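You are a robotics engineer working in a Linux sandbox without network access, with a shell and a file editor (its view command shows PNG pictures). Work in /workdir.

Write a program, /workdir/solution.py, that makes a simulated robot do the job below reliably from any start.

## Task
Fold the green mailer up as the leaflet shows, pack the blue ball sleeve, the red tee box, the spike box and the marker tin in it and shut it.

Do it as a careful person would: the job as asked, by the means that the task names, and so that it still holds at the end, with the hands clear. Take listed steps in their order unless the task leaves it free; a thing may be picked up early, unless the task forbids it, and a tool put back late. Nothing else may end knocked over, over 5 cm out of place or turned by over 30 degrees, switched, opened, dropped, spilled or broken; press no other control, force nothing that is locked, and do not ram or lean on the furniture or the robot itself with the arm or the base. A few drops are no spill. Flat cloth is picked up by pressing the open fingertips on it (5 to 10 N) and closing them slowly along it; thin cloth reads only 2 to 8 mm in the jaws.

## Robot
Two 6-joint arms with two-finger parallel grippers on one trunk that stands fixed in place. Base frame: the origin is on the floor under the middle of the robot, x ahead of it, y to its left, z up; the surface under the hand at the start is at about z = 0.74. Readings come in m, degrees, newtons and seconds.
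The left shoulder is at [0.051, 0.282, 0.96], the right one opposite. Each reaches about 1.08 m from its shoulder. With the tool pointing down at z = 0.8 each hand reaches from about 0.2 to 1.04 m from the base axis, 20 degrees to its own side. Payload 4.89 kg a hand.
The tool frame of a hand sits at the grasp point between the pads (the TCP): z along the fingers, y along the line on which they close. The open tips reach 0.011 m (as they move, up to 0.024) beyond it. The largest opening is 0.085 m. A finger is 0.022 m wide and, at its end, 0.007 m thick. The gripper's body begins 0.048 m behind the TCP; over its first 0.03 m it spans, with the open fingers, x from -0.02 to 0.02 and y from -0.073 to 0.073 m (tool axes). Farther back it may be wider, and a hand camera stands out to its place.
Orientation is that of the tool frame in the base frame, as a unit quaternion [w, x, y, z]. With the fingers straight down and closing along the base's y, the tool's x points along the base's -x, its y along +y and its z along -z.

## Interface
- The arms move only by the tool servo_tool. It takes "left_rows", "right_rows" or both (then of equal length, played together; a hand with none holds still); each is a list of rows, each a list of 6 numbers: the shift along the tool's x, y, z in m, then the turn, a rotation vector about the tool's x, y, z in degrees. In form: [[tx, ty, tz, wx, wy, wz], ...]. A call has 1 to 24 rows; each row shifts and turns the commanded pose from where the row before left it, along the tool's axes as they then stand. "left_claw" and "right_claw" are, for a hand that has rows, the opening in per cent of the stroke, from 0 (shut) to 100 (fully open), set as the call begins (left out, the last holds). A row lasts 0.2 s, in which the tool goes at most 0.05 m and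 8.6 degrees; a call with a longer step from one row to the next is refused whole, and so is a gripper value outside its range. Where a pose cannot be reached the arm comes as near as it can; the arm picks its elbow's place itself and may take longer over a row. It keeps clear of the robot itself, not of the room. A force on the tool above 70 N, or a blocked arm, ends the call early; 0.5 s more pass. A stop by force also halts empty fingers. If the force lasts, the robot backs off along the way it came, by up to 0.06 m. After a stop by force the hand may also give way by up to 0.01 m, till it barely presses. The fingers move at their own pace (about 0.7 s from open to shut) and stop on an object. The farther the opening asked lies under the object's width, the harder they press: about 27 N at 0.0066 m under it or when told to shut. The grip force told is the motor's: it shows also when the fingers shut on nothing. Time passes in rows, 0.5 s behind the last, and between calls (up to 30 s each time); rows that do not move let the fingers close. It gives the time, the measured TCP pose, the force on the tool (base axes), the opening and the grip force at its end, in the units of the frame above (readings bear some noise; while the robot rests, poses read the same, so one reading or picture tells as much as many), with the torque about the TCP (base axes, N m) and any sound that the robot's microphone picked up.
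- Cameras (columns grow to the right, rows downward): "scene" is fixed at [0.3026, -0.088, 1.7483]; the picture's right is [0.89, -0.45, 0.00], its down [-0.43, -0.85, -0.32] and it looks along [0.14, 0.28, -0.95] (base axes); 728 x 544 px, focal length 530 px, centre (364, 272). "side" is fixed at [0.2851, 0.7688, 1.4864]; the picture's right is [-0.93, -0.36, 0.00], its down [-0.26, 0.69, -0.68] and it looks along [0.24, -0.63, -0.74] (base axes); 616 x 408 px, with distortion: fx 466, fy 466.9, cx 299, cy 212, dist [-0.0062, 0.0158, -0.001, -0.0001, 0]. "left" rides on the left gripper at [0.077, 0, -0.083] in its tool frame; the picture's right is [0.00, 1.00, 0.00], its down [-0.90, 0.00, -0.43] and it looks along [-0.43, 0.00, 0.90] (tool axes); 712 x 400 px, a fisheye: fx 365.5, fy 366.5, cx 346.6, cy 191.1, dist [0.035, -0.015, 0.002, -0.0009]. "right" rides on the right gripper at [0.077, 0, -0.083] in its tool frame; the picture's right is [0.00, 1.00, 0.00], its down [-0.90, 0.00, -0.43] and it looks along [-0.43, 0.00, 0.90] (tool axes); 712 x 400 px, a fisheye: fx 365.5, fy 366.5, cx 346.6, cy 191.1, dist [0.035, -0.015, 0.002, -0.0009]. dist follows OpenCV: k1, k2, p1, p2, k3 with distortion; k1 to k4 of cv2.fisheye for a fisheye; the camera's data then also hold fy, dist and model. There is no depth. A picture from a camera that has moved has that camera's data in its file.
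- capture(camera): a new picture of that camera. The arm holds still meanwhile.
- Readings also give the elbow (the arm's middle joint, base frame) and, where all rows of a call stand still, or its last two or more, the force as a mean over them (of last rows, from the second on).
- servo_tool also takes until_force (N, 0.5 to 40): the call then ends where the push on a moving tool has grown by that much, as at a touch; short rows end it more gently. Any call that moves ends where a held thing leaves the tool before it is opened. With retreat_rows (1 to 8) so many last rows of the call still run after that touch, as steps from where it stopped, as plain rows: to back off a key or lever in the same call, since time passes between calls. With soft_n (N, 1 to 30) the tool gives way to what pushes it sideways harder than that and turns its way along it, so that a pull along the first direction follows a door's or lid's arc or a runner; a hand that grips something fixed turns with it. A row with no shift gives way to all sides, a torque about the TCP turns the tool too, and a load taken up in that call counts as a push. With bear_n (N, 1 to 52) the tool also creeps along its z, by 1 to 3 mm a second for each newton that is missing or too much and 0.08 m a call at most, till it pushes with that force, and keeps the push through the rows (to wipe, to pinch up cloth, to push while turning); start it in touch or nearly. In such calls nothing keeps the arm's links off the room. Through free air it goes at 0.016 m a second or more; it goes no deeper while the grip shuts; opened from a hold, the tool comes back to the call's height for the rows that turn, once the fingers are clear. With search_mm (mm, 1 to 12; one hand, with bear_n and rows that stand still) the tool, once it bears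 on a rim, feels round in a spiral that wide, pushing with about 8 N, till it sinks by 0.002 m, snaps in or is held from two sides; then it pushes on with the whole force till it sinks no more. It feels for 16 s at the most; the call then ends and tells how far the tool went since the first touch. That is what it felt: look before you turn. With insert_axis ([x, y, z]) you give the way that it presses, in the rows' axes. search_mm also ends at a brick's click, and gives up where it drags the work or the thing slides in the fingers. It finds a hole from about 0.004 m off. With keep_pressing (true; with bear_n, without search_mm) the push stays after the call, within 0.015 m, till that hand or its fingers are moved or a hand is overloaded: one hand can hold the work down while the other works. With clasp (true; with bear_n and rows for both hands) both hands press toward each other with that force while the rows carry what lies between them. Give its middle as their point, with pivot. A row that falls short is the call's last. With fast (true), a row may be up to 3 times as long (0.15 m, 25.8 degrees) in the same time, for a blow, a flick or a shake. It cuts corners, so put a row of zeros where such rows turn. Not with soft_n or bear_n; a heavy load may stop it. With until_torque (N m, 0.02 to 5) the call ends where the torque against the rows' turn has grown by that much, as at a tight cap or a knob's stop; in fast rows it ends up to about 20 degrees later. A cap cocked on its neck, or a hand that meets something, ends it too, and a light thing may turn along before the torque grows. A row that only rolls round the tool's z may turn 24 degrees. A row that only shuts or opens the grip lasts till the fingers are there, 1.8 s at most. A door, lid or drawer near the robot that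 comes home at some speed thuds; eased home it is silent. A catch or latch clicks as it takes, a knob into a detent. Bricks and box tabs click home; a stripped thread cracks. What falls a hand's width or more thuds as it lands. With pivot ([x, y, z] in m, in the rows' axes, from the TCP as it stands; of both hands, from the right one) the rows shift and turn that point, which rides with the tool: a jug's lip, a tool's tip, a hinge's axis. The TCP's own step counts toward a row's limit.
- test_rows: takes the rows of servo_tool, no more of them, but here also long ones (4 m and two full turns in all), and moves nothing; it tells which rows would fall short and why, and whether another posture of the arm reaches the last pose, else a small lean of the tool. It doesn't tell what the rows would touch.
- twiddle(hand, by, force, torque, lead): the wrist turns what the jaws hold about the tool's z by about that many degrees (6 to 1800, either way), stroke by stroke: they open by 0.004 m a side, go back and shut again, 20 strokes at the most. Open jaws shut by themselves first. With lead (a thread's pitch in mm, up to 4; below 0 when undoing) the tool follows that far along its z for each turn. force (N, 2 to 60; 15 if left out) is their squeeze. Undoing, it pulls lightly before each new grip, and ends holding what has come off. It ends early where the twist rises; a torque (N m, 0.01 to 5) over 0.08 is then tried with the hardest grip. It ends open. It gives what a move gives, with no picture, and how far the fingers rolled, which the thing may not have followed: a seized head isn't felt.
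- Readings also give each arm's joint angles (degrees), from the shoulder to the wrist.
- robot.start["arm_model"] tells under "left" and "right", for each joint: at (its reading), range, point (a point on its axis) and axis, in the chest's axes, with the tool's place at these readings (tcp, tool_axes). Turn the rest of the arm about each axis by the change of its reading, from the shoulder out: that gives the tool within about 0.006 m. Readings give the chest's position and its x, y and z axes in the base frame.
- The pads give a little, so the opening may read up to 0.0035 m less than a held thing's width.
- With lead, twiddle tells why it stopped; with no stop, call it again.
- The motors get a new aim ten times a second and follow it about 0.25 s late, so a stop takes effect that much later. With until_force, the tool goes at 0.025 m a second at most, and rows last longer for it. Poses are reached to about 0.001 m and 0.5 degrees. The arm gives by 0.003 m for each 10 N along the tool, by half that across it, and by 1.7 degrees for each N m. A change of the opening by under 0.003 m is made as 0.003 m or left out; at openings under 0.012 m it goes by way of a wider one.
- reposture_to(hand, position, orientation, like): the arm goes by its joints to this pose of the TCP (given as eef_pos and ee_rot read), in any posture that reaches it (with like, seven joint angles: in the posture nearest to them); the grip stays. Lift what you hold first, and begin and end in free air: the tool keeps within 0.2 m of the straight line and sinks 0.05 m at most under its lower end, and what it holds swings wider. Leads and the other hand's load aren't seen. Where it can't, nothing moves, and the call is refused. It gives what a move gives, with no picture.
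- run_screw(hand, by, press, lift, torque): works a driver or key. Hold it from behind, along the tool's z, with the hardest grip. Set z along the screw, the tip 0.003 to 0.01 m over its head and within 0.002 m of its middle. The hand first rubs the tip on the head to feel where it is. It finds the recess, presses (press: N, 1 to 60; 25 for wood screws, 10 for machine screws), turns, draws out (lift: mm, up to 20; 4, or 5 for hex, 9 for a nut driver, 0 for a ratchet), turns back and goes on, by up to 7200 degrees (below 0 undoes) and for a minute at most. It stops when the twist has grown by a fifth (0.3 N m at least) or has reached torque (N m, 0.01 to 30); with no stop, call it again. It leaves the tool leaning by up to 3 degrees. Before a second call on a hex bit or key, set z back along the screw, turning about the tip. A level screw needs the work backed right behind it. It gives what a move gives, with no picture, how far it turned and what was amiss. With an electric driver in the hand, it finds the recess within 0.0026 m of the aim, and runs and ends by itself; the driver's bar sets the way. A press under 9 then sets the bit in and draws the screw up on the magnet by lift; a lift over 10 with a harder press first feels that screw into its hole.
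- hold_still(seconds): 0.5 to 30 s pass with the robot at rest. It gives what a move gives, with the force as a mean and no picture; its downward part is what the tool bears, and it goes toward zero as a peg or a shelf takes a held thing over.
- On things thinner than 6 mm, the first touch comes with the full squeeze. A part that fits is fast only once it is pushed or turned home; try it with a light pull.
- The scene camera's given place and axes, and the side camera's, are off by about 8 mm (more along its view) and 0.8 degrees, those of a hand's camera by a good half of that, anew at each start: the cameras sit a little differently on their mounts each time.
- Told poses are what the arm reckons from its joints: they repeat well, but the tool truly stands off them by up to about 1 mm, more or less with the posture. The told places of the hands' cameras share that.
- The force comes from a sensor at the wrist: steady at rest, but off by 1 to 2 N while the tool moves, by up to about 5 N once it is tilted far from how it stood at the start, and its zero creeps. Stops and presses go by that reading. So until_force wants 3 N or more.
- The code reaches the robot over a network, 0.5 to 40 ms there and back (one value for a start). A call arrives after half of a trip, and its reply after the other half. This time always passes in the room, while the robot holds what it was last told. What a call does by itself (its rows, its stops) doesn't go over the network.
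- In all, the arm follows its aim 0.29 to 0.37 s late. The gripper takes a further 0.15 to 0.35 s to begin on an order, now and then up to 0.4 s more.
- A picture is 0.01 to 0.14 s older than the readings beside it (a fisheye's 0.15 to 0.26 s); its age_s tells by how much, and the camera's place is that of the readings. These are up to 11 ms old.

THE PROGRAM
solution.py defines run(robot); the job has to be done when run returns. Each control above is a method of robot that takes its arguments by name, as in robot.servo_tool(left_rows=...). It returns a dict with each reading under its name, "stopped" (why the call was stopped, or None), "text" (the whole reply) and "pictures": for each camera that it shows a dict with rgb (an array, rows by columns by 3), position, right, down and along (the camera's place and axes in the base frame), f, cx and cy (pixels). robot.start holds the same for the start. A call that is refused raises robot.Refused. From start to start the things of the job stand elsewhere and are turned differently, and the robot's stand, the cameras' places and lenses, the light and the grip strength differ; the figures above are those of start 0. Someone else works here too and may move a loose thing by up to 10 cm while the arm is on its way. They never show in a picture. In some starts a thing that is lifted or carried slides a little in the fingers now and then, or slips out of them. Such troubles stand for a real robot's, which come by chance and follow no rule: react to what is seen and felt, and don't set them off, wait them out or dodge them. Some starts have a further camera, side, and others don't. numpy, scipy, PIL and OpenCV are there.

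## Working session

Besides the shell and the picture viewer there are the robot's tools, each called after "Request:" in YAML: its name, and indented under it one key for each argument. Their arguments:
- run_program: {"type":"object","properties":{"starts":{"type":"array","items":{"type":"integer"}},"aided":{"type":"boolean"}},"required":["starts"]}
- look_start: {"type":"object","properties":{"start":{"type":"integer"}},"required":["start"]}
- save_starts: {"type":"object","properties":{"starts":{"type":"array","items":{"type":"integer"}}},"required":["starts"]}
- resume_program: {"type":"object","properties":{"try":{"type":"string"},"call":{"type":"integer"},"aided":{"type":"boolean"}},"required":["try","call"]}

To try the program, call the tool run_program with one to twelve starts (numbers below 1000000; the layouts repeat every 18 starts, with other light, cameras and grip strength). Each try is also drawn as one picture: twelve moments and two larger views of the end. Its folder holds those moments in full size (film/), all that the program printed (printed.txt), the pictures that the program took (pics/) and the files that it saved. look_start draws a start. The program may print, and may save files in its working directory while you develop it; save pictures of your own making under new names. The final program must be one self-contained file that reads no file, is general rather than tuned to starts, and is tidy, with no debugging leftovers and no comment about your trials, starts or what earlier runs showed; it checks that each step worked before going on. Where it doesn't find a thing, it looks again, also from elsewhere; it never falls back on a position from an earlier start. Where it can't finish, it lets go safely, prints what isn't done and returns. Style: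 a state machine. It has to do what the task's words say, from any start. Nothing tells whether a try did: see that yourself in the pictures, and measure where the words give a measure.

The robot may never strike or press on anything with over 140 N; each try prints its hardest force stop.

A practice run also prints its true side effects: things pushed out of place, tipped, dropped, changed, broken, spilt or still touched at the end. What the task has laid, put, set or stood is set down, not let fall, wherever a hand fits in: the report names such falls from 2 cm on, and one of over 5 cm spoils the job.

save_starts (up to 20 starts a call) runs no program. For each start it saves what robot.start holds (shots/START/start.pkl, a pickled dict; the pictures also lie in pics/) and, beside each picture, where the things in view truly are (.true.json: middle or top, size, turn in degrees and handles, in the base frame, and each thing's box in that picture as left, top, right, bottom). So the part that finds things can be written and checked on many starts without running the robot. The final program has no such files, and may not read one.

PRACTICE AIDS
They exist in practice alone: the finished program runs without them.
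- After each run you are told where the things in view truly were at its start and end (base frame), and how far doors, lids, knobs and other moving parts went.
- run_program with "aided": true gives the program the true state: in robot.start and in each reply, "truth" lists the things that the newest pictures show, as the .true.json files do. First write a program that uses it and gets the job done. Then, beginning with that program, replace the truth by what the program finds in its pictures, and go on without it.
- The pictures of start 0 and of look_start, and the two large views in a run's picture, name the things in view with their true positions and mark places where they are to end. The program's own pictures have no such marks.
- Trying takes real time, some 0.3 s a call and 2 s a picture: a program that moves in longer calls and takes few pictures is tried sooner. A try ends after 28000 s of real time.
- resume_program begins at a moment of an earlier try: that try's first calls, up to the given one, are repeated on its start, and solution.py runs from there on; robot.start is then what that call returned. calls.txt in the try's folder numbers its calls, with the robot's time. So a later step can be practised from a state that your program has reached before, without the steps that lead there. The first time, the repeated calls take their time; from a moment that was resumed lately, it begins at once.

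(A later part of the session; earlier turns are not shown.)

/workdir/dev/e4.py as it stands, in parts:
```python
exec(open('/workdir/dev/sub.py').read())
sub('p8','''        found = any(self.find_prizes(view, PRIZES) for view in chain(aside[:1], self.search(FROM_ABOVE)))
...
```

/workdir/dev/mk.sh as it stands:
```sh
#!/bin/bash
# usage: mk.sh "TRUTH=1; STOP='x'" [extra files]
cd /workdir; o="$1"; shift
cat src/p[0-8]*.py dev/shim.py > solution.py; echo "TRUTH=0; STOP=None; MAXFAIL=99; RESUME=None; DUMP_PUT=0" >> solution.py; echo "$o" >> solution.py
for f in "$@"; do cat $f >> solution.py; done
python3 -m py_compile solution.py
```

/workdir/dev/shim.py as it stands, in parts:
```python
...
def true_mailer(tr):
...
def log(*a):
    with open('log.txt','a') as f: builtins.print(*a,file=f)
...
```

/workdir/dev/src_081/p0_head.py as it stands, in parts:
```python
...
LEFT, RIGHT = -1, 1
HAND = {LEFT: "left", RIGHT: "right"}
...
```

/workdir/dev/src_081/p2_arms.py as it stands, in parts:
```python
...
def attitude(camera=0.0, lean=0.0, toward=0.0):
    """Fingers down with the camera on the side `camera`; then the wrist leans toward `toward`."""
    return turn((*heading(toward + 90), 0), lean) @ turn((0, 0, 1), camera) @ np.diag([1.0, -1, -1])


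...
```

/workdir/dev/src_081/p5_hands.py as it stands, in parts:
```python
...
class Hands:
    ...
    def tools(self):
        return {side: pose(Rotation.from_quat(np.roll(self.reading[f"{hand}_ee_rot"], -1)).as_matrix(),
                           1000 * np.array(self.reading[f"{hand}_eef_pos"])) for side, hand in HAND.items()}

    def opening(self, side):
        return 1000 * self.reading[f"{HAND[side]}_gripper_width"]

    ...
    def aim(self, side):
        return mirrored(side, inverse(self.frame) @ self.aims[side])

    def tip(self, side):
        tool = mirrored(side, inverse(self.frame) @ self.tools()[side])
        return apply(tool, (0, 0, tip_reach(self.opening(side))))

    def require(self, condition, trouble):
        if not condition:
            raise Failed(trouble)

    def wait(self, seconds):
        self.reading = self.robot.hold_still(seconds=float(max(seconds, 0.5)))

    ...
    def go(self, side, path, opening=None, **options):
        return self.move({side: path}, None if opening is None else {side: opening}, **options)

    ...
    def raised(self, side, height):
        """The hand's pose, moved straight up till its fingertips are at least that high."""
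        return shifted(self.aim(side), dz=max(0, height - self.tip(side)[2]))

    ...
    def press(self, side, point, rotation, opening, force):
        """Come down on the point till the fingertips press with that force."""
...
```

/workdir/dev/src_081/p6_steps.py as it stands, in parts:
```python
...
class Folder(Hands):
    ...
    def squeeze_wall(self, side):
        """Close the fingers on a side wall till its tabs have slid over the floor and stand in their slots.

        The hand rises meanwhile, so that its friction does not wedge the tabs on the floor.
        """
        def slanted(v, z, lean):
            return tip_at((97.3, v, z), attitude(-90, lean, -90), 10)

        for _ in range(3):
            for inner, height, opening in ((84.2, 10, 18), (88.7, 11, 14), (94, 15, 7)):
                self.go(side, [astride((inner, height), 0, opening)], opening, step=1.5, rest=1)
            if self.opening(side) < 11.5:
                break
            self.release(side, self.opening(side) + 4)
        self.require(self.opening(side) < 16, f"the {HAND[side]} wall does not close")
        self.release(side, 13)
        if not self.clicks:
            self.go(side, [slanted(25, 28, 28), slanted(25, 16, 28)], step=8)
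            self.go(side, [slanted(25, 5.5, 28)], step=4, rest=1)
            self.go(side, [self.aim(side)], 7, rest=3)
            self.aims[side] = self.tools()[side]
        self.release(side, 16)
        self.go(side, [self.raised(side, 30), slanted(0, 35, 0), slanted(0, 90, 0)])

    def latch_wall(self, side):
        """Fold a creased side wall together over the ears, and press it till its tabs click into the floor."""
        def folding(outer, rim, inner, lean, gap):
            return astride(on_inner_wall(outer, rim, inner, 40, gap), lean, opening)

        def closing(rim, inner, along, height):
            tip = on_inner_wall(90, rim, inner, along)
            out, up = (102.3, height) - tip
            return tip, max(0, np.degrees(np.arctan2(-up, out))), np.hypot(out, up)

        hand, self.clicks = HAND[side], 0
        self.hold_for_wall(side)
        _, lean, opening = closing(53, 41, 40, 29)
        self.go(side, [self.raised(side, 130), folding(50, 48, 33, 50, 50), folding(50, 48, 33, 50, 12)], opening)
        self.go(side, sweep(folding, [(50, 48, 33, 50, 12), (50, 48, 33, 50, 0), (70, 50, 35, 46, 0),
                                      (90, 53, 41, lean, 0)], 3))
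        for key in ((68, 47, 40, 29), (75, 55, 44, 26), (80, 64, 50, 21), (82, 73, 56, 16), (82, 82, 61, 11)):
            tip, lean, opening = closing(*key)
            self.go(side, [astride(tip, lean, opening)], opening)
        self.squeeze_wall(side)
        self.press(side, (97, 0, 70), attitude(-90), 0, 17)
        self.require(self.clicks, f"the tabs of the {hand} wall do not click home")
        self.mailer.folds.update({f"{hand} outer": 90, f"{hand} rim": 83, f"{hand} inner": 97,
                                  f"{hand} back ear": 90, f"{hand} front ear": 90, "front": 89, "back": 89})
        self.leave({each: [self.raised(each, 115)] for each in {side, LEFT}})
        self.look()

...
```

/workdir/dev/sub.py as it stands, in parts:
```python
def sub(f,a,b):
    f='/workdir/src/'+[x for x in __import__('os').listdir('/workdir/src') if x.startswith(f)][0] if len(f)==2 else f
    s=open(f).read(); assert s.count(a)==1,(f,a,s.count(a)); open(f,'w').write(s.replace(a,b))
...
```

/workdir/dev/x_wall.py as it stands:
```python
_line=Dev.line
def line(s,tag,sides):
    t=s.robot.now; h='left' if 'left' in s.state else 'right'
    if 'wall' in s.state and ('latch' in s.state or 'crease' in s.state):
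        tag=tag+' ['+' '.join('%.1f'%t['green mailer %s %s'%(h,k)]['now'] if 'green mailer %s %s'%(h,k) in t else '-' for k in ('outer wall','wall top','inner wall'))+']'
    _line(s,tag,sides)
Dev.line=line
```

Request:
resume_program:
  try: "081_start250"
  call: 286
  aided: true

```text
start 250: the program ran to its end; ended at 474 s after 24 calls; force stops 0; side effects: none; picture: runs/083_start250/film.png
truly, at the start (base frame, m): green mailer middle [0.356, 0.176, 0.741], turned -124.0 degrees; blue ball sleeve middle [0.525, -0.218, 0.772], turned -90.0 degrees; green mailer inside top [0.36, 0.174, 0.743], turned -124.0 degrees; red tee box middle [0.447, -0.218, 0.76], turned -90.0 degrees; spike box middle [0.37, -0.174, 0.762], turned -90.0 degrees; marker tin middle [0.371, -0.265, 0.759], turned -90.0 degrees; mailer leaflet middle [0.822, 0.179, 0.873], turned -97.0 degrees; green mailer left lid wing middle [0.568, 0.171, 0.741], turned to 0.0 degrees (shut 90.0, open 0.0); green mailer left back ear middle [0.498, 0.228, 0.741], turned to 0.0 degrees (shut 90.0, open 0.0); green mailer tuck flap middle [0.574, 0.029, 0.741], turned to -0.0 degrees (shut 90.0, open 0.0); green mailer lid middle [0.504, 0.076, 0.741], turned to -0.0 degrees (shut 90.0, open 0.0); green mailer back wall middle [0.431, 0.126, 0.741], turned to -0.0 degrees (shut 90.0, open 0.0); green mailer left wall top middle [0.452, 0.318, 0.741], turned to 0.0 degrees (shut 90.0, open 0.0); green mailer left outer wall middle [0.432, 0.288, 0.741], turned to -0.0 degrees (shut 90.0, open 0.0); green mailer left inner wall middle [0.473, 0.348, 0.741], turned to 0.0 degrees (shut 90.0, open 0.0); prize goods board middle [0.447, -0.218, 0.744], turned -90.0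 degrees
truly, at the end (base frame, m): green mailer middle [0.435, 0.162, 0.741], turned -116.0 degrees; blue ball sleeve middle [0.525, -0.218, 0.772], turned -90.0 degrees; green mailer inside top [0.439, 0.161, 0.743], turned -116.0 degrees; red tee box middle [0.447, -0.218, 0.76], turned -90.0 degrees; spike box middle [0.37, -0.174, 0.762], turned -90.0 degrees; marker tin middle [0.371, -0.265, 0.759], turned -90.0 degrees; green mailer left lid wing middle [0.538, 0.239, 0.863], turned to 0.0 degrees (shut 90.0, open 0.0); green mailer right lid wing middle [0.436, 0.034, 0.863], turned to 0.2 degrees (shut 90.0, open 0.0); green mailer right wall top middle [0.392, 0.075, 0.808], turned to 93.0 degrees (shut 90.0, open 0.0); green mailer left inner wall middle [0.527, 0.349, 0.742], turned to 0.4 degrees (shut 90.0, open 0.0); green mailer right outer wall middle [0.39, 0.072, 0.775], turned to 89.6 degrees (shut 90.0, open 0.0); green mailer left wall top middle [0.511, 0.316, 0.742], turned to -0.5 degrees (shut 90.0, open 0.0); green mailer right front ear middle [0.363, 0.089, 0.774], turned to 89.5 degrees (shut 90.0, open 0.0); green mailer left front ear middle [0.448, 0.262, 0.774], turned to 96.4 degrees (shut 90.0, open 0.0); green mailer right inner wall middle [0.393, 0.078, 0.775], turned to 86.4 degrees (shut 90.0, open 0.0); green mailer left back ear middle [0.507, 0.235, 0.774], turned to 90.6 degrees (shut 90.0, open 0.0)
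truly, parts that move: green mailer left lid wing turns from 90 (shut) to 0 (open) degrees: 0 at the start, 0 to 0.1 on the way, 0 at the end; green mailer left back ear turns from 90 (shut) to 0 (open) degrees: 0 at the start, -17.3 to 153.8 on the way, 90.6 at the end; green mailer tuck flap turns from 90 (shut) to 0 (open) degrees: -0 at the start, -38.5 to 2.8 on the way, 2.4 at the end; green mailer lid turns from 90 (shut) to 0 (open) degrees: -0 at the start, -28.6 to 11 on the way, 1.4 at the end; green mailer back wall turns from 90 (shut) to 0 (open) degrees: -0 at the start, -0 to 150.5 on the way, 88.6 at the end; green mailer left wall top turns from 90 (shut) to 0 (open) degrees: 0 at the start, -0.5 to 1.1 on the way, -0.5 at the end; green mailer left outer wall turns from 90 (shut) to 0 (open) degrees: -0 at the start, -0.4 to 1.5 on the way, 0.1 at the end; green mailer left inner wall turns from 90 (shut) to 0 (open) degrees: 0 at the start, 0 to 0.9 on the way, 0.4 at the end
```

```bash
cd /workdir; cut -c1-260 runs/083_start250/log.txt
```

```text
taken
{'left wing': 0.0, 'left front ear': 96.5, 'left rim': -0.5, 'left inner': 0.4, 'right wing': 0.2, 'right back ear': 89.5, 'right front ear': 89.5, 'right outer': 89.8, 'right rim': 74.7, 'right inner': 104.5}
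#0 t441 start [89.8 74.7 104.5] R(205.0 -15.7 173.6) F(0.9 -2.6 -0.4) w85.3 Lfrea=96 Rbaea=90 Rfrea=90 Rou=90 Rri=75 Rin=104 | 0 0 1 y0 t0 taken
#1 t446 hold [- 74.7 -] L(39.9 -0.9 99.1) F(0.3 -2.1 0.2) w0.0 ba=89 fr=88 tu=2 Lbaea=91 | 0 0 1 y0 t0
#2 t447 press [- - 104.5] L(39.7 -0.2 9.1) F(0.5 -0.8 0.7) w0.0 | 0 0 1 y0 t0
#3 t448 press [- - 104.5] L(40.0 -0.1 3.9) F(-1.1 -4.0 17.5) w0.0 | 0 0 1 y0 t0
#4 t450 press [- - 104.5] L(40.0 -0.1 3.8) F(-1.6 -4.3 21.0) w0.0 | 0 0 1 y0 t0
#5 t454 HOOK [89.8 74.7 104.5] R(96.7 -0.1 129.8) F(0.4 0.5 0.0) w0.0 | 0 0 1 y0 t0 (l21)
#6 t455 press [89.8 74.7 104.5] R(96.8 -0.7 74.4) F(0.2 0.8 0.4) w0.0 | 0 0 1 y0 t0 (l21)
#7 t457 press [90.4 81.5 97.8] R(95.8 -1.0 69.6) F(0.0 -0.5 12.0) w0.0 Rri=82 Rin=98 | 0 0 1 y0 t0 (l21) heard: click, click
#8 t458 press [90.4 83.0 97.3] R(95.8 -1.0 69.4) F(0.9 -1.1 16.3) w0.0 | 0 0 1 y0 t0 (l21)
#9 t459 HOOK [89.6 82.3 97.0] R(96.8 -0.9 88.2) F(-0.1 0.5 -0.7) w0.0 | 0 0 1 y0 t0 (l21)
#10 t460 press [89.6 82.3 97.0] R(93.9 -0.9 74.5) F(0.0 0.7 0.1) w0.0 | 0 0 1 y0 t0 (l22)
#11 t461 press [90.3 82.3 97.0] R(92.6 -0.3 69.6) F(-0.3 -0.1 11.0) w0.0 | 0 0 1 y0 t0 (l21)
#12 t462 press [90.4 84.3 96.0] R(92.4 -0.4 69.3) F(0.1 -1.7 15.4) w0.0 Rri=84 | 0 0 1 y0 t0 (l21)
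#13 t463 HOOK [89.6 83.7 95.6] R(93.9 -0.6 87.6) F(0.2 0.1 -0.5) w0.0 Rin=96 | 0 0 1 y0 t0 (l21)
#14 t464 press [89.6 83.7 95.6] R(93.9 -0.7 74.7) F(-0.4 0.1 0.4) w0.0 | 0 0 1 y0 t0 (l21)
#15 t466 press [90.4 89.1 91.3] R(92.8 -0.4 68.5) F(1.8 -1.4 18.2) w0.0 Rri=89 Rin=91 | 0 0 1 y0 t0 (l21)
#16 t467 press [90.4 94.0 86.4] R(92.6 -0.5 68.1) F(3.5 -1.9 25.2) w0.0 Rri=94 Rin=86 | 0 0 1 y0 t0 (l21)
#17 t468 press [90.4 94.0 86.3] R(92.6 -0.5 68.1) F(4.6 -2.1 28.7) w0.0 | 0 0 1 y0 t0 (l20)
#18 t468 HOOK [89.6 93.0 86.4] R(93.8 -0.3 83.2) F(-0.4 0.2 -0.7) w0.0 | 0 0 1 y0 t0 (l21)
#19 t470 leave [89.6 93.0 86.4] L(40.2 -0.1 108.3) F(0.5 -0.7 0.0) w0.0 R(94.0 -0.2 114.4) F(-0.3 0.2 -1.0) w0.0 | 0 0 1 y0 t0
#20 t473 leave [89.6 93.0 86.4] L(205.3 -14.7 180.2) F(-0.3 -1.2 0.1) w85.3 R(205.2 -15.1 181.2) F(1.0 -1.7 -0.7) w85.3 | 0 0 1 y0 t0
END t474
```

```bash
cd /workdir; grep -n "TIP_X\|TIP_Y" src/p[0-2]*.py | head; sed -n '/^def tip_at/,/^def [a-z_]*(/p;/^def tip_support/,/^$/p' src/p0*.py src/p2*.py | head -40; cat > dev/x_probe.py <<'E'
def HOOK(job):
    t=true_mailer(job.robot.truth); job.mailer=t; job.frame=t.frame; job.state='latch the right wall'
    log(job.reading['text'][-300:]); log({k:round(v,1) for k,v in t.folds.items()})
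    job.line('start',[RIGHT])
    u0=job.tip(RIGHT)[0]
    job.go(RIGHT,[job.raised(RIGHT,100)]); job.wait(1); job.aims[RIGHT]=job.tools()[RIGHT]
    job.line('up',[RIGHT])
    u0=job.tip(RIGHT)[0]
    for u,f in ((u0,22),(u0-1.5,17),(u0-3,17)):
        job.press(RIGHT,(u,0,70),attitude(-90),0,f)
        job.go(RIGHT,[job.raised(RIGHT,95)])
    raise Quit
E
dev/mk.sh "" dev/x_wall.py dev/x_probe.py
```

```text
src/p2_arms.py:4:TIP_X, TIP_Y = 11.0, 7.0
src/p2_arms.py:62:    return abs(rotation[:, 0] @ normal) * TIP_X + abs(rotation[:, 1] @ normal) * (opening / 2 + TIP_Y)
def tip_at(point, rotation, opening=0.0, at=(0, 0)):
    """The tool pose that puts the place `at` (tool x, y) of the fingertips' plane on the point."""
    return pose(rotation, np.array(point, float) - rotation @ (*at, tip_reach(opening)))


def tip_support(rotation, normal, opening=0.0):
def tip_support(rotation, normal, opening=0.0):
    """How far the middle of the fingertips stands off a plane that their corner touches."""
    return abs(rotation[:, 0] @ normal) * TIP_X + abs(rotation[:, 1] @ normal) * (opening / 2 + TIP_Y)
```

Request:
resume_program:
  try: "081_start250"
  call: 271
  aided: true

```text
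start 250: the program ran to its end; ended at 441 s after 16 calls; force stops 0; side effects: prize box is still touched; picture: runs/084_start250/film.png
truly, at the start (base frame, m): green mailer middle [0.356, 0.176, 0.741], turned -124.0 degrees; blue ball sleeve middle [0.525, -0.218, 0.772], turned -90.0 degrees; green mailer inside top [0.36, 0.174, 0.743], turned -124.0 degrees; red tee box middle [0.447, -0.218, 0.76], turned -90.0 degrees; spike box middle [0.37, -0.174, 0.762], turned -90.0 degrees; marker tin middle [0.371, -0.265, 0.759], turned -90.0 degrees; mailer leaflet middle [0.822, 0.179, 0.873], turned -97.0 degrees; green mailer left lid wing middle [0.568, 0.171, 0.741], turned to 0.0 degrees (shut 90.0, open 0.0); green mailer left back ear middle [0.498, 0.228, 0.741], turned to 0.0 degrees (shut 90.0, open 0.0); green mailer tuck flap middle [0.574, 0.029, 0.741], turned to -0.0 degrees (shut 90.0, open 0.0); green mailer lid middle [0.504, 0.076, 0.741], turned to -0.0 degrees (shut 90.0, open 0.0); green mailer back wall middle [0.431, 0.126, 0.741], turned to -0.0 degrees (shut 90.0, open 0.0); green mailer left wall top middle [0.452, 0.318, 0.741], turned to 0.0 degrees (shut 90.0, open 0.0); green mailer left outer wall middle [0.432, 0.288, 0.741], turned to -0.0 degrees (shut 90.0, open 0.0); green mailer left inner wall middle [0.473, 0.348, 0.741], turned to 0.0 degrees (shut 90.0, open 0.0); prize goods board middle [0.447, -0.218, 0.744], turned -90.0 degrees
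truly, at the end (base frame, m): green mailer middle [0.435, 0.162, 0.741], turned -116.0 degrees; blue ball sleeve middle [0.525, -0.218, 0.772], turned -90.0 degrees; green mailer inside top [0.439, 0.161, 0.743], turned -116.0 degrees; red tee box middle [0.447, -0.218, 0.76], turned -90.0 degrees; spike box middle [0.37, -0.174, 0.762], turned -90.0 degrees; marker tin middle [0.371, -0.265, 0.759], turned -90.0 degrees; green mailer right wall top middle [0.392, 0.075, 0.808], turned to 90.7 degrees (shut 90.0, open 0.0); green mailer left front ear middle [0.447, 0.262, 0.774], turned to 96.4 degrees (shut 90.0, open 0.0); green mailer right lid wing middle [0.437, 0.034, 0.863], turned to 0.2 degrees (shut 90.0, open 0.0); green mailer front wall middle [0.383, 0.188, 0.775], turned to 88.1 degrees (shut 90.0, open 0.0); green mailer left back ear middle [0.507, 0.235, 0.774], turned to 90.6 degrees (shut 90.0, open 0.0); green mailer back wall middle [0.487, 0.137, 0.775], turned to 88.6 degrees (shut 90.0, open 0.0); green mailer right inner wall middle [0.394, 0.078, 0.775], turned to 88.7 degrees (shut 90.0, open 0.0); green mailer right outer wall middle [0.391, 0.072, 0.775], turned to 89.6 degrees (shut 90.0, open 0.0); green mailer right front ear middle [0.363, 0.089, 0.774], turned to 89.5 degrees (shut 90.0, open 0.0); green mailer right back ear middle [0.421, 0.061, 0.774], turned to 89.5 degrees (shut 90.0, open 0.0)
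truly, parts that move: green mailer left lid wing turns from 90 (shut) to 0 (open) degrees: 0 at the start, 0 to 0.1 on the way, 0.1 at the end; green mailer left back ear turns from 90 (shut) to 0 (open) degrees: 0 at the start, -17.3 to 153.8 on the way, 90.6 at the end; green mailer tuck flap turns from 90 (shut) to 0 (open) degrees: -0 at the start, -38.5 to 2.8 on the way, 2.6 at the end; green mailer lid turns from 90 (shut) to 0 (open) degrees: -0 at the start, -28.6 to 11 on the way, 1.7 at the end; green mailer back wall turns from 90 (shut) to 0 (open) degrees: -0 at the start, -0 to 150.5 on the way, 88.6 at the end; green mailer left wall top turns from 90 (shut) to 0 (open) degrees: 0 at the start, -0.5 to 1.1 on the way, -0.5 at the end; green mailer left outer wall turns from 90 (shut) to 0 (open) degrees: -0 at the start, -0.4 to 1.5 on the way, 0.1 at the end; green mailer left inner wall turns from 90 (shut) to 0 (open) degrees: 0 at the start, 0 to 0.9 on the way, 0.5 at the end
```

```bash
cd /workdir; cut -c1-260 runs/084_start250/log.txt
```

```text
er_force: 24.8
right_joint angles: [43.5, 27.1, 0.0, 105.5, 132.6, 90.8, 69.9]
right_elbow: [0.196, -0.282, 1.338]
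right joints allow a turn about the tool's z of: [100.0, -240.0]
chest position: [-0.0004, -0.0001, 0.9599]
chest axes: [[1.0, 0.0, 0.0007], [0.0, 1.0, 0.0002], [-0.0007, -0.0002, 1.0]]
{'back': 88.6, 'front': 88.1, 'left back ear': 90.6, 'left front ear': 96.5, 'right wing': 0.2, 'right back ear': 90.0, 'right front ear': 90.0, 'right outer': 90.4, 'right rim': 73.9, 'right inner': 105.3}
#0 t423 start [90.4 73.9 105.3] R(96.4 0.7 67.3) F(1.8 -1.9 23.3) w7.2 ba=89 fr=88 Lbaea=91 Lfrea=96 Rbaea=90 Rfrea=90 Rou=90 Rri=74 Rin=105 | -0 0 1 y0 t0 (l19)
#1 t425 HOOK [89.7 75.3 103.9] R(98.2 1.5 89.8) F(0.0 0.8 -0.3) w0.0 | -0 0 1 y0 t0 (l3) stopped in row 1 (right hand): the held thing left the tool; the commanded pose is now the measured one
#2 t426 HOOK [89.7 75.3 103.9] R(96.1 0.2 99.9) F(0.1 0.5 -0.4) w0.0 | -0 0 1 y0 t0
#3 t427 up [89.7 75.3 103.9] R(95.9 0.4 99.8) F(-0.4 0.7 -0.5) w0.0 | -0 0 1 y0 t0
#4 t428 press [89.7 75.3 103.9] R(96.4 0.5 74.1) F(-0.5 0.8 0.7) w0.0 | -0 0 1 y0 t0
#5 t430 press [90.4 83.5 96.8] R(94.9 0.7 69.3) F(1.1 2.2 16.0) w0.0 Rri=84 Rin=97 | -0 0 1 y0 t0 heard: click, click
#6 t430 press [90.4 87.2 93.2] R(94.9 0.7 68.9) F(1.3 0.4 20.9) w0.0 Rri=87 Rin=93 | -0 0 1 y0 t0
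#7 t431 HOOK [89.6 86.2 93.1] R(96.6 0.2 86.3) F(0.2 0.5 -1.4) w0.0 | -0 0 1 y0 t0
#8 t432 press [89.6 86.2 93.1] R(94.4 -0.1 74.1) F(-0.1 1.2 -0.1) w0.0 | -0 0 1 y0 t0 (l4)
#9 t434 press [90.4 86.2 93.1] R(93.3 -0.1 68.9) F(0.9 -0.0 11.5) w0.0 | -0 0 1 y0 t0
#10 t435 press [90.4 86.2 93.1] R(93.3 -0.1 68.9) F(1.4 -1.4 14.5) w0.0 | -0 0 1 y0 t0
#11 t436 HOOK [89.6 86.2 93.1] R(94.6 0.3 88.9) F(0.0 0.4 -0.5) w0.0 | -0 0 1 y0 t0
#12 t437 press [89.6 86.2 93.2] R(92.9 0.1 74.3) F(0.7 0.7 0.6) w0.0 | -0 0 1 y0 t0
#13 t438 press [90.4 86.2 93.1] R(92.0 0.2 69.0) F(1.1 -0.0 11.1) w0.0 | -0 0 1 y0 t0
#14 t439 press [90.4 86.2 93.1] R(91.9 0.2 68.9) F(1.5 -1.8 14.1) w0.0 | -0 0 1 y0 t0
#15 t440 press [90.4 91.8 88.6] R(91.8 0.1 68.2) F(0.0 -0.8 15.4) w0.0 Rri=92 Rin=89 | -0 0 1 y0 t0
#16 t441 HOOK [89.6 90.7 88.7] R(93.2 -0.2 88.0) F(0.1 0.6 -0.6) w0.0 | -0 0 1 y0 t0
END t441
```

```bash
cd /workdir; sed -n 440,561p src/p6*.py; cat dev/sub.py; grep -n "self.aims\[.*\] = \|self.aims = " src/*.py
```

```text
        self.move({LEFT: [tuck(-24, 52, -50)], RIGHT: [shifted(self.aim(RIGHT), 0, -20, 0)]})
        self.leave({LEFT: [shifted(self.aim(LEFT), 170)], RIGHT: [self.raised(RIGHT, 110)]})
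        self.look({"lid": -25, "tuck": 52})

    def pick(self, prize):
        raise NotImplementedError

    def shows(self, prize):
        raise NotImplementedError

    def put(self, prize):
        """Set the gripped prize down in the box."""
        depth, camera, (u, v, floor) = PLACES[prize.name]
        width, foot = grip_width(prize), prize.height - depth

        def at(u, v, z):
            return tip_at((u, v, z), attitude(camera), width)

        self.go(RIGHT, [past_lid(self.aim(RIGHT)), past_lid(at(u, -60, TRAVEL)), at(u, -30, TRAVEL),
                        at(u, min(v, -4), foot + 78)], step=40)
        touched = self.go(RIGHT, [at(u, v, foot + 62), at(u, v, foot + floor - 6)], step=10, until_force=4)
        self.require(touched and self.tip(RIGHT)[2] < foot + floor + 16, f"the {prize.name} does not go down")
        self.release(RIGHT, width + 6)
        self.go(RIGHT, [self.raised(RIGHT, 70), at(u, -22, TRAVEL)])

    def come_down(self, tool):
        """Lower the shut fingers into the box."""
        self.go(RIGHT, [shifted(tool, dz=TRAVEL - tool[2, 3]), shifted(tool, dz=95 - tool[2, 3])], 0)
        self.require(not self.go(RIGHT, [tool], step=10, until_force=6), "there is no room for the fingers")

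    def push_sleeve(self):
        """Spread the fingers between the front wall and the sleeve, so that the box cannot slide along."""
        def at(opening, height=34):
            return tip_at((0, min(-49 + TIP_Y + opening / 2, -22), height), DOWN, opening)

        self.come_down(tip_at((0, -41, 34), DOWN))
        for opening in (16, 27, 38, 46):
            self.go(RIGHT, [at(opening)], opening, rest=1)
        self.release(RIGHT, 36)
        self.go(RIGHT, [at(46, TRAVEL)])
        self.look()

    def push_spikes(self):
        def at(u, height=14):
            return tip_at((u, -19, height), attitude(-90, 3, -90))

        self.come_down(at(28))
        self.go(RIGHT, [at(-4)], step=8, rest=1)
        self.go(RIGHT, [at(12), at(12, TRAVEL)])
        self.look()

    def push_tees(self):
        """Drag the tee box back by its top, out of the tuck flap's way."""
        top = tip_at((-42, -20, CARD + SPIKES.height + TEES.height), DOWN)
        self.come_down(shifted(top, dz=12))
        self.go(RIGHT, [shifted(top, dz=-3), shifted(top, dv=10, dz=-3)], step=3)
        self.go(RIGHT, [self.raised(RIGHT, TRAVEL)])
        self.look()

    def pack(self, prize):
        self.pick(prize)
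        self.put(prize)
        self.look()
        self.require(self.shows(prize), f"the {prize.name} is not in the box")

    def fold_wing(self, side):
        def at(angle, gap):
            return flap_pose({"back": 89, "lid": -24, "right wing": angle}, "right wing", (132, 191), gap,
                             *lookup(WING_HAND, angle))

        self.leave({RIGHT: [self.raised(RIGHT, 110)]})
        grip = tuck_grip(10, 89, -24, 52, 10) @ rolled(25)
        clear = grip @ pose(position=(0, 0, -70))
        self.go(-side, [shifted(clear, 150), clear, grip], 60)
        self.grip(-side, grip, CARD)
        self.turn_flap(side, at, -8, (45, 0, 15), (55, 0, 10))
        self.release(-side, 40)
        self.leave({-side: [clear, shifted(clear, 150)]})
        self.look({f"{HAND[side]} wing": 91, "lid": -24, "tuck": 52})

    def shut_lid(self):
        """Bring the lid down with the tuck flap squeezed inward between the fingers, and ease it in."""
        opening = 38

        def from_behind(lid, tuck, gap):
            (out, up), slope = along_chain((BACK, LID, TUCK), (89, lid, tuck), BACK + LID + 36, CARD / 2 + gap)
            corner = TIP_Y * np.clip((190 - slope) / 20, 0, 1)
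            return tip_at((0, HALF_DEPTH + out, up), DOWN, opening, at=(0, opening / 2 + corner))

        def over_crease(lid, tuck, lean):
            """The pose astride the crease, and how far from it the rear finger rests on the lid."""
            crease, slope = along_chain((BACK, LID), (90, lid))
            span = opening * heading(lean) + CARD / 2 * (heading(slope + tuck - 90) - heading(slope - 90))
            on_tuck, on_lid = np.linalg.solve(-np.array([heading(slope + tuck), heading(slope)]).T, span)
            out, up = (crease + on_tuck * heading(slope + tuck) + CARD / 2 * heading(slope + tuck - 90)
                       + opening / 2 * heading(lean))
            return tip_at((0, HALF_DEPTH + out, up), attitude(0, lean, -90), opening), on_lid

        first = from_behind(-24, 52, 18)
        self.go(LEFT, [shifted(first, 190, -40, 40), shifted(first, dz=50), first], opening - 2)
        self.go(LEFT, sweep(from_behind, [(-24, 52, 18), (-24, 52, 0), (0, 95, 0)], 4))
        keys = [(15, 112, 0), (30, 120, 0), (45, 124, 8), (57, 124, 17), (67, 123, 24)]
        self.go(LEFT, [over_crease(*keys[0])[0]], step=10)
        for pair in zip(keys, keys[1:]):
            self.go(LEFT, sweep(lambda *key: over_crease(*key)[0], pair, 3))
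        along = BACK + LID - over_crease(*keys[-1])[1]
        for lid, lean, wider in ((73, 22, 41), (79, 16, 48), (85, 10, 62), (92, 8, 66)):
            (out, up), _ = along_chain((BACK, LID), (90, lid), along, CARD / 2)
            self.go(LEFT, [tip_at((0, HALF_DEPTH + out, up), attitude(0, lean, -90), wider, at=(0, -wider / 2))],
                    wider, step=3)
        self.wait(5)
        self.leave({LEFT: [self.raised(LEFT, 160)]})
        self.look({"lid": 88, "tuck": 92})

    def seat_lid(self):
        self.go(LEFT, [tip_at((0, -40, 110), DOWN), tip_at((0, -40, 80), DOWN)], 0)
        self.go(LEFT, [tip_at((0, -40, 64), DOWN)], step=3, rest=2)
        self.wait(5)
        self.leave({LEFT: [self.raised(LEFT, 130)]})
        self.look({"lid": 90, "tuck": 90})


def sub(f,a,b):
    f='/workdir/src/'+[x for x in __import__('os').listdir('/workdir/src') if x.startswith(f)][0] if len(f)==2 else f
    s=open(f).read(); assert s.count(a)==1,(f,a,s.count(a)); open(f,'w').write(s.replace(a,b))
def between(f,a,b,new):
    f='/workdir/src/'+[x for x in __import__('os').listdir('/workdir/src') if x.startswith(f)][0] if len(f)==2 else f
    s=open(f).read(); assert s.count(a)==1,(f,a,s.count(a)); i=s.index(a); j=s.index(b,i+1); open(f,'w').write(s[:i]+new+s[j:])
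src/p5_hands.py:30:        self.aims = self.tools()
src/p5_hands.py:68:            self.aims = {**self.aims, **{side: self.tools()[side] for side in rows[0]}}
src/p5_hands.py:71:            self.aims = {**self.aims, **rows[-1]}
src/p5_hands.py:73:        self.aims = self.tools()
src/p5_hands.py:118:            self.aims[side] = blend(self.aims[side], self.tools()[side], 0.55)
src/p6_steps.py:394:            self.aims[side] = self.tools()[side]
src/p7_plan.py:8:        self.aims = {side: mirrored(side, WATCH) for side in HAND}
src/p7_plan.py:19:            self.aims = {**self.aims, **row}
src/p8_job.py:28:                self.aims[side] = tools[side]
```

```bash
cd /workdir; cat > /tmp/ed.py <<'E'
import sys; sys.path.insert(0,'/workdir/dev')
from sub import *
sub('p6','''        self.go(side, [self.raised(side, 30), slanted(0, 35, 0), slanted(0, 90, 0)])

''','''        self.go(side, [self.raised(side, 30), slanted(0, 35, 0), slanted(0, 92, 0)])

    def press_wall(self, side):
        """Press on the wall's top till its tabs click. The fingers shut first, lest they pinch it instead."""
        self.go(side, [self.aim(side)], 0, rest=3)
        self.require(self.opening(side) < 1.5, "the fingers do not shut above the wall")
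        self.aims[side] = self.tools()[side]
        for u, force in ((96, 22), (94, 29)):
            self.press(side, (u, 0, 70), attitude(-90), 0, force)
            if self.clicks:
                return
        self.require(False, f"the tabs of the {HAND[side]} wall do not click home")

''')
sub('p6','''        self.press(side, (97, 0, 70), attitude(-90), 0, 17)
        self.require(self.clicks, f"the tabs of the {hand} wall do not click home")
''','''        self.press_wall(side)
''')
sub('p6','''            if self.clicks:
                return
        self.require(False, f"the''','''            if self.clicks:
                break
        self.require(self.clicks, f"the''')
E
python3 /tmp/ed.py; sed -n 1,50p src/p7*.py; cat runs/081_start241/printed.txt runs/081_start238/printed.txt; for s in 241 238; do ls runs/081_start$s/pics | grep png | tail -62 | tr '\n' ' '; echo; done
```

```text
# ------------------------------------------------------------------ where on the table to work

class Rehearsal(Folder):
    """Goes through steps without the robot and collects the poses that they ask of the hands."""

    def __init__(self, actions, folds, far_hand=LEFT):
        self.mailer, self.frame, self.reading = Mailer(0, 0, 0, dict(folds)), np.eye(4), {"t": 0}
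        self.aims = {side: mirrored(side, WATCH) for side in HAND}
        self.holds, self.far_hand, self.kept = dict.fromkeys(HAND), far_hand, []
        for action in actions:
            action(self)
        self.poses = {side: np.array([aims[side] for aims in self.kept]) for side in HAND}

    def play(self, rows, openings, options):
        if not self.kept:
            self.kept.append({**self.aims, **rows[-1]})
            rows = rows[-1:]
        for row in rows:
            self.aims = {**self.aims, **row}
            wrists = [apply(aims[side], (60, 0, -250)) for side in HAND for aims in (self.aims, self.kept[-1])]
            if max(np.linalg.norm(np.diff(wrists, axis=0)[::2], axis=1)) > (12 if row is rows[-1] else 45):
                self.kept.append(self.aims)

    def look(self, expected=None):
        self.mailer.folds.update(expected or {})

    def tools(self):
        return self.aims

    def opening(self, side):
        return 0.0

    def force(self, side):
        return np.zeros(3)

    def ignore(self, *arguments):
        pass

    require = wait = carry = pick = shows = ignore


def hand_margins(table, frame, poses):
    """The least spare reach, gap between the arms and gap to things on the table over these poses."""
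    tools = {side: frame @ poses[side] for side in HAND}
    (left, radii, left_spare), (right, _, right_spare) = (arm_shape(side, tools[side]) for side in (LEFT, RIGHT))
    squares = (left ** 2).sum(-1)[:, :, None] + (right ** 2).sum(-1)[:, None] - 2 * left @ right.transpose(0, 2, 1)
    gaps = np.sqrt(squares.min(0)) - radii[:, None] - radii
    apart = min(gaps[IN_HAND:].min(), gaps[:, IN_HAND:].min())
    both = np.concatenate(list(tools.values()))
    spheres = HAND_SPHERES[:, :3] @ both[:, :3, :3].transpose(0, 2, 1) + both[:, None, :3, 3]
spike box: the fingers land on the spike box
The mailer is folded, packed and shut.
crease the back: the mailer has been moved
spike box: the fingers land on the spike box
The mailer is folded, packed and shut.
297_left.png 298_right.png 321_scene.png 322_left.png 323_right.png 336_scene.png 337_left.png 338_right.png 342_scene.png 343_right.png 353_scene.png 354_left.png 355_right.png 358_right.png 368_scene.png 369_left.png 370_right.png 374_scene.png 375_right.png 386_scene.png 387_left.png 388_right.png 392_scene.png 393_right.png 396_scene.png 397_right.png 404_scene.png 405_right.png 415_scene.png 416_left.png 417_right.png 420_right.png 426_scene.png 427_left.png 428_right.png 432_scene.png 433_right.png 443_scene.png 444_left.png 445_right.png 448_right.png 452_scene.png 453_right.png 463_scene.png 464_left.png 465_right.png 468_right.png 474_scene.png 475_left.png 476_right.png 492_scene.png 493_left.png 494_right.png 509_scene.png 510_left.png 511_right.png 527_scene.png 528_left.png 529_right.png 536_scene.png 537_left.png 538_right.png 
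347_left.png 348_right.png 373_scene.png 374_left.png 375_right.png 387_scene.png 388_left.png 389_right.png 393_scene.png 394_right.png 404_scene.png 405_left.png 406_right.png 409_right.png 419_scene.png 420_left.png 421_right.png 425_scene.png 426_right.png 437_scene.png 438_left.png 439_right.png 443_scene.png 444_right.png 447_scene.png 448_right.png 455_scene.png 456_right.png 466_scene.png 467_left.png 468_right.png 471_right.png 477_scene.png 478_left.png 479_right.png 483_scene.png 484_right.png 494_scene.png 495_left.png 496_right.png 499_right.png 503_scene.png 504_right.png 514_scene.png 515_left.png 516_right.png 519_right.png 525_scene.png 526_left.png 527_right.png 542_scene.png 543_left.png 544_right.png 559_scene.png 560_left.png 561_right.png 577_scene.png 578_left.png 579_right.png 586_scene.png 587_left.png 588_right.png 
```

```bash
cd /workdir; python3 - <<'E'
import cv2,numpy as np
rows=[]
for s,ns in ((241,(375,393,397,405)),(238,(426,444,448,456))):
    rows.append(np.hstack([cv2.resize(cv2.imread(f'runs/081_start{s}/pics/{n}_right.png')[:, 150:560],None,fx=.9,fy=.9) for n in ns]))
cv2.imwrite('dev/o.png',np.vstack(rows))
E
grep -n "clicks" src/*.py
```

```text
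src/p5_hands.py:31:        self.holds, self.clicks = {LEFT: None, RIGHT: None}, 0
src/p5_hands.py:66:        self.clicks += self.reading["text"].partition("heard:")[2].count("click")
src/p6_steps.py:390:        if not self.clicks:
src/p6_steps.py:405:            if self.clicks:
src/p6_steps.py:407:        self.require(self.clicks, f"the tabs of the {HAND[side]} wall do not click home")
src/p6_steps.py:419:        hand, self.clicks = HAND[side], 0
```

View /workdir/dev/o.png

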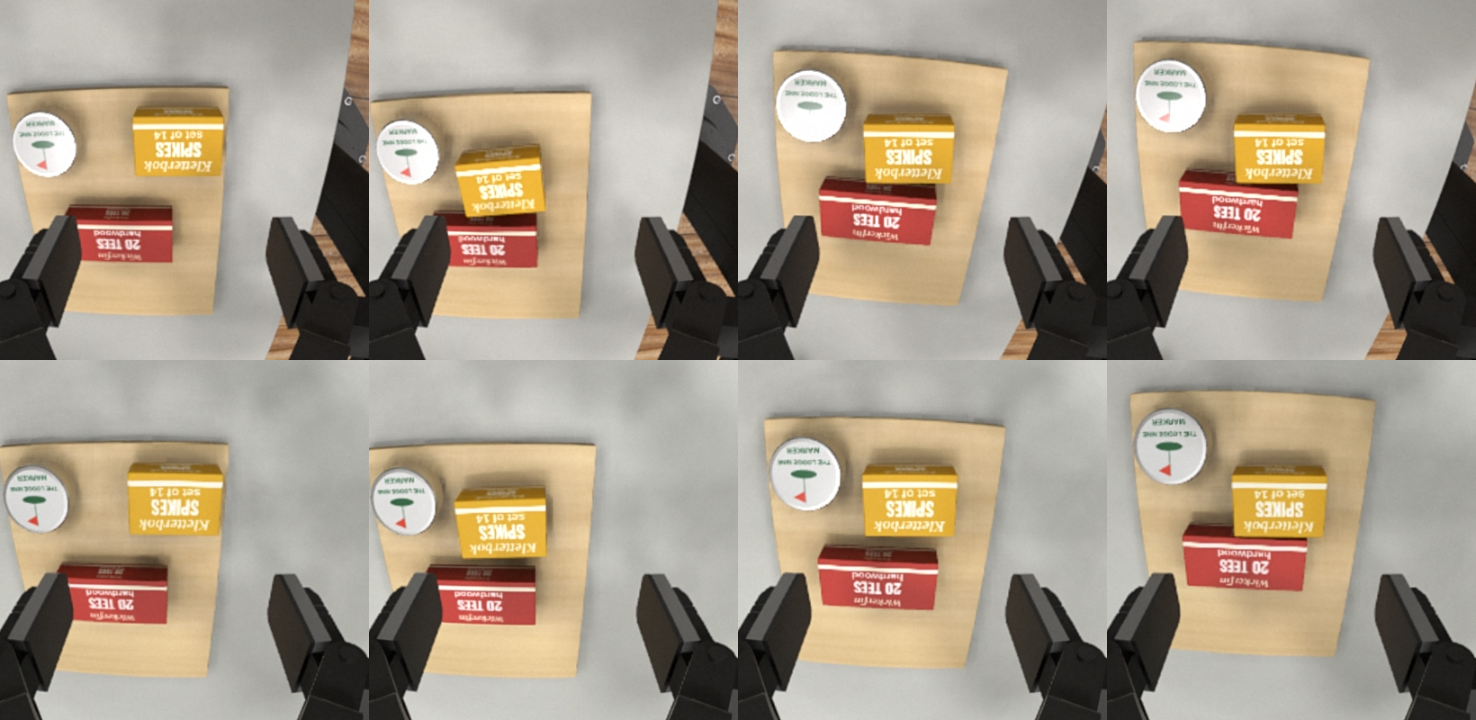

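```bash
cd /workdir; dev/mk.sh "MAXFAIL=3; STOP='open the lid'" dev/x_wall.py
```

```text
(no output)
```

Request:
run_program:
  starts: [250,243]
  aided: true

```text
start 250: the program ran to its end; ended at 592 s after 362 calls; force stops 0; side effects: prize box right side is still touched; prize box right inner is still touched; picture: runs/085_start250/film.png
truly, at the start (base frame, m): green mailer middle [0.356, 0.176, 0.741], turned -124.0 degrees; blue ball sleeve middle [0.525, -0.218, 0.772], turned -90.0 degrees; green mailer inside top [0.36, 0.174, 0.743], turned -124.0 degrees; red tee box middle [0.447, -0.218, 0.76], turned -90.0 degrees; spike box middle [0.37, -0.174, 0.762], turned -90.0 degrees; marker tin middle [0.371, -0.265, 0.759], turned -90.0 degrees; mailer leaflet middle [0.822, 0.179, 0.873], turned -97.0 degrees; green mailer left lid wing middle [0.568, 0.171, 0.741], turned to 0.0 degrees (shut 90.0, open 0.0); green mailer left back ear middle [0.498, 0.228, 0.741], turned to 0.0 degrees (shut 90.0, open 0.0); green mailer tuck flap middle [0.574, 0.029, 0.741], turned to -0.0 degrees (shut 90.0, open 0.0); green mailer lid middle [0.504, 0.076, 0.741], turned to -0.0 degrees (shut 90.0, open 0.0); green mailer back wall middle [0.431, 0.126, 0.741], turned to -0.0 degrees (shut 90.0, open 0.0); green mailer left wall top middle [0.452, 0.318, 0.741], turned to 0.0 degrees (shut 90.0, open 0.0); green mailer left outer wall middle [0.432, 0.288, 0.741], turned to -0.0 degrees (shut 90.0, open 0.0); green mailer left inner wall middle [0.473, 0.348, 0.741], turned to 0.0 degrees (shut 90.0, open 0.0); prize goods board middle [0.447, -0.218, 0.744], turned -90.0 degrees
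truly, at the end (base frame, m): green mailer middle [0.431, 0.159, 0.742], turned -116.0 degrees; blue ball sleeve middle [0.525, -0.218, 0.772], turned -90.0 degrees; green mailer inside top [0.434, 0.158, 0.743], turned -116.0 degrees; red tee box middle [0.447, -0.218, 0.76], turned -90.0 degrees; spike box middle [0.37, -0.174, 0.762], turned -90.0 degrees; marker tin middle [0.371, -0.265, 0.759], turned -90.0 degrees; green mailer right wall top middle [0.389, 0.072, 0.809], turned to 87.9 degrees (shut 90.0, open 0.0); green mailer right inner wall middle [0.39, 0.074, 0.776], turned to 92.5 degrees (shut 90.0, open 0.0); green mailer right outer wall middle [0.387, 0.068, 0.775], turned to 89.8 degrees (shut 90.0, open 0.0); green mailer right front ear middle [0.36, 0.085, 0.774], turned to 89.5 degrees (shut 90.0, open 0.0); green mailer right back ear middle [0.417, 0.058, 0.774], turned to 89.5 degrees (shut 90.0, open 0.0); green mailer right lid wing middle [0.433, 0.032, 0.863], turned to 0.0 degrees (shut 90.0, open 0.0); green mailer front wall middle [0.38, 0.184, 0.775], turned to 89.3 degrees (shut 90.0, open 0.0); green mailer back wall middle [0.482, 0.135, 0.775], turned to 89.2 degrees (shut 90.0, open 0.0); green mailer lid middle [0.482, 0.135, 0.863], turned to 1.0 degrees (shut 90.0, open 0.0); green mailer left lid wing middle [0.532, 0.238, 0.863], turned to 0.0 degrees (shut 90.0, open 0.0)
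truly, parts that move: green mailer left lid wing turns from 90 (shut) to 0 (open) degrees: 0 at the start, 0 to 0.1 on the way, 0 at the end; green mailer left back ear turns from 90 (shut) to 0 (open) degrees: 0 at the start, -15.7 to 154.5 on the way, 89.5 at the end; green mailer tuck flap turns from 90 (shut) to 0 (open) degrees: -0 at the start, -38 to 2.8 on the way, 2.3 at the end; green mailer lid turns from 90 (shut) to 0 (open) degrees: -0 at the start, -26.9 to 10.7 on the way, 1 at the end; green mailer back wall turns from 90 (shut) to 0 (open) degrees: -0 at the start, -0 to 149.7 on the way, 89.2 at the end; green mailer left wall top turns from 90 (shut) to 0 (open) degrees: 0 at the start, -0.6 to 91.8 on the way, 85.7 at the end; green mailer left outer wall turns from 90 (shut) to 0 (open) degrees: -0 at the start, -0.4 to 90 on the way, 89.6 at the end; green mailer left inner wall turns from 90 (shut) to 0 (open) degrees: 0 at the start, 0 to 110.5 on the way, 93.7 at the end
latch the left wall: the tabs of the left wall do not click home

start 243: the program ran to its end; ended at 544 s after 342 calls; force stops 0; side effects: prize box right side is still touched; prize box right inner is still touched; picture: runs/085_start243/film.png
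truly, at the start (base frame, m): green mailer middle [0.772, 0.101, 0.741], turned -166.0 degrees; blue ball sleeve middle [0.442, -0.01, 0.772], turned 36.0 degrees; green mailer inside top [0.773, 0.097, 0.743], turned -166.0 degrees; red tee box middle [0.488, -0.073, 0.76], turned 36.0 degrees; spike box middle [0.498, -0.161, 0.762], turned 36.0 degrees; marker tin middle [0.571, -0.107, 0.759], turned 36.0 degrees; green mailer right front ear middle [0.631, 0.156, 0.741], turned to -0.0 degrees (shut 90.0, open 0.0); green mailer right inner wall middle [0.571, 0.049, 0.741], turned to 0.0 degrees (shut 90.0, open 0.0); prize goods board middle [0.488, -0.073, 0.744], turned 36.0 degrees; green mailer right wall top middle [0.606, 0.058, 0.741], turned to 0.0 degrees (shut 90.0, open 0.0); green mailer right outer wall middle [0.641, 0.067, 0.741], turned to -0.0 degrees (shut 90.0, open 0.0); green mailer front wall middle [0.749, 0.188, 0.741], turned to 0.0 degrees (shut 90.0, open 0.0); green mailer right lid wing middle [0.706, -0.101, 0.741], turned to 0.0 degrees (shut 90.0, open 0.0); green mailer right back ear middle [0.675, -0.016, 0.741], turned to 0.0 degrees (shut 90.0, open 0.0)
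truly, at the end (base frame, m): green mailer middle [0.7, 0.087, 0.742], turned -93.0 degrees; blue ball sleeve middle [0.441, -0.012, 0.772], turned 35.0 degrees; green mailer inside top [0.704, 0.087, 0.743], turned -93.0 degrees; red tee box middle [0.485, -0.076, 0.76], turned 35.0 degrees; spike box middle [0.493, -0.165, 0.762], turned 35.0 degrees; marker tin middle [0.567, -0.113, 0.759], turned 35.0 degrees; green mailer right wall top middle [0.696, -0.01, 0.809], turned to 87.8 degrees (shut 90.0, open 0.0); green mailer right inner wall middle [0.696, -0.007, 0.776], turned to 92.6 degrees (shut 90.0, open 0.0); green mailer right outer wall middle [0.695, -0.014, 0.775], turned to 89.9 degrees (shut 90.0, open 0.0); green mailer right back ear middle [0.727, -0.012, 0.774], turned to 89.5 degrees (shut 90.0, open 0.0); green mailer right front ear middle [0.664, -0.009, 0.774], turned to 89.5 degrees (shut 90.0, open 0.0); green mailer right lid wing middle [0.752, -0.03, 0.864], turned to -0.1 degrees (shut 90.0, open 0.0); green mailer back wall middle [0.757, 0.084, 0.775], turned to 89.2 degrees (shut 90.0, open 0.0); green mailer front wall middle [0.644, 0.09, 0.775], turned to 89.2 degrees (shut 90.0, open 0.0); green mailer lid middle [0.758, 0.084, 0.864], turned to 1.2 degrees (shut 90.0, open 0.0); green mailer left lid wing middle [0.763, 0.198, 0.863], turned to 0.6 degrees (shut 90.0, open 0.0)
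truly, parts that move: green mailer right front ear turns from 90 (shut) to 0 (open) degrees: -0 at the start, -23.9 to 160.6 on the way, 89.5 at the end; green mailer right inner wall turns from 90 (shut) to 0 (open) degrees: 0 at the start, 0 to 109.4 on the way, 92.6 at the end; green mailer right wall top turns from 90 (shut) to 0 (open) degrees: 0 at the start, -0.5 to 95.4 on the way, 87.8 at the end; green mailer right outer wall turns from 90 (shut) to 0 (open) degrees: -0 at the start, -0.5 to 90.4 on the way, 89.9 at the end; green mailer front wall turns from 90 (shut) to 0 (open) degrees: 0 at the start, 0 to 146.7 on the way, 89.2 at the end; green mailer right lid wing turns from 90 (shut) to 0 (open) degrees: 0 at the start, -0.1 to 0.2 on the way, -0.1 at the end; green mailer right back ear turns from 90 (shut) to 0 (open) degrees: 0 at the start, -12.5 to 154.6 on the way, 89.5 at the end; green mailer lid turns from 90 (shut) to 0 (open) degrees: -0 at the start, -25 to 10.7 on the way, 1.2 at the end
```

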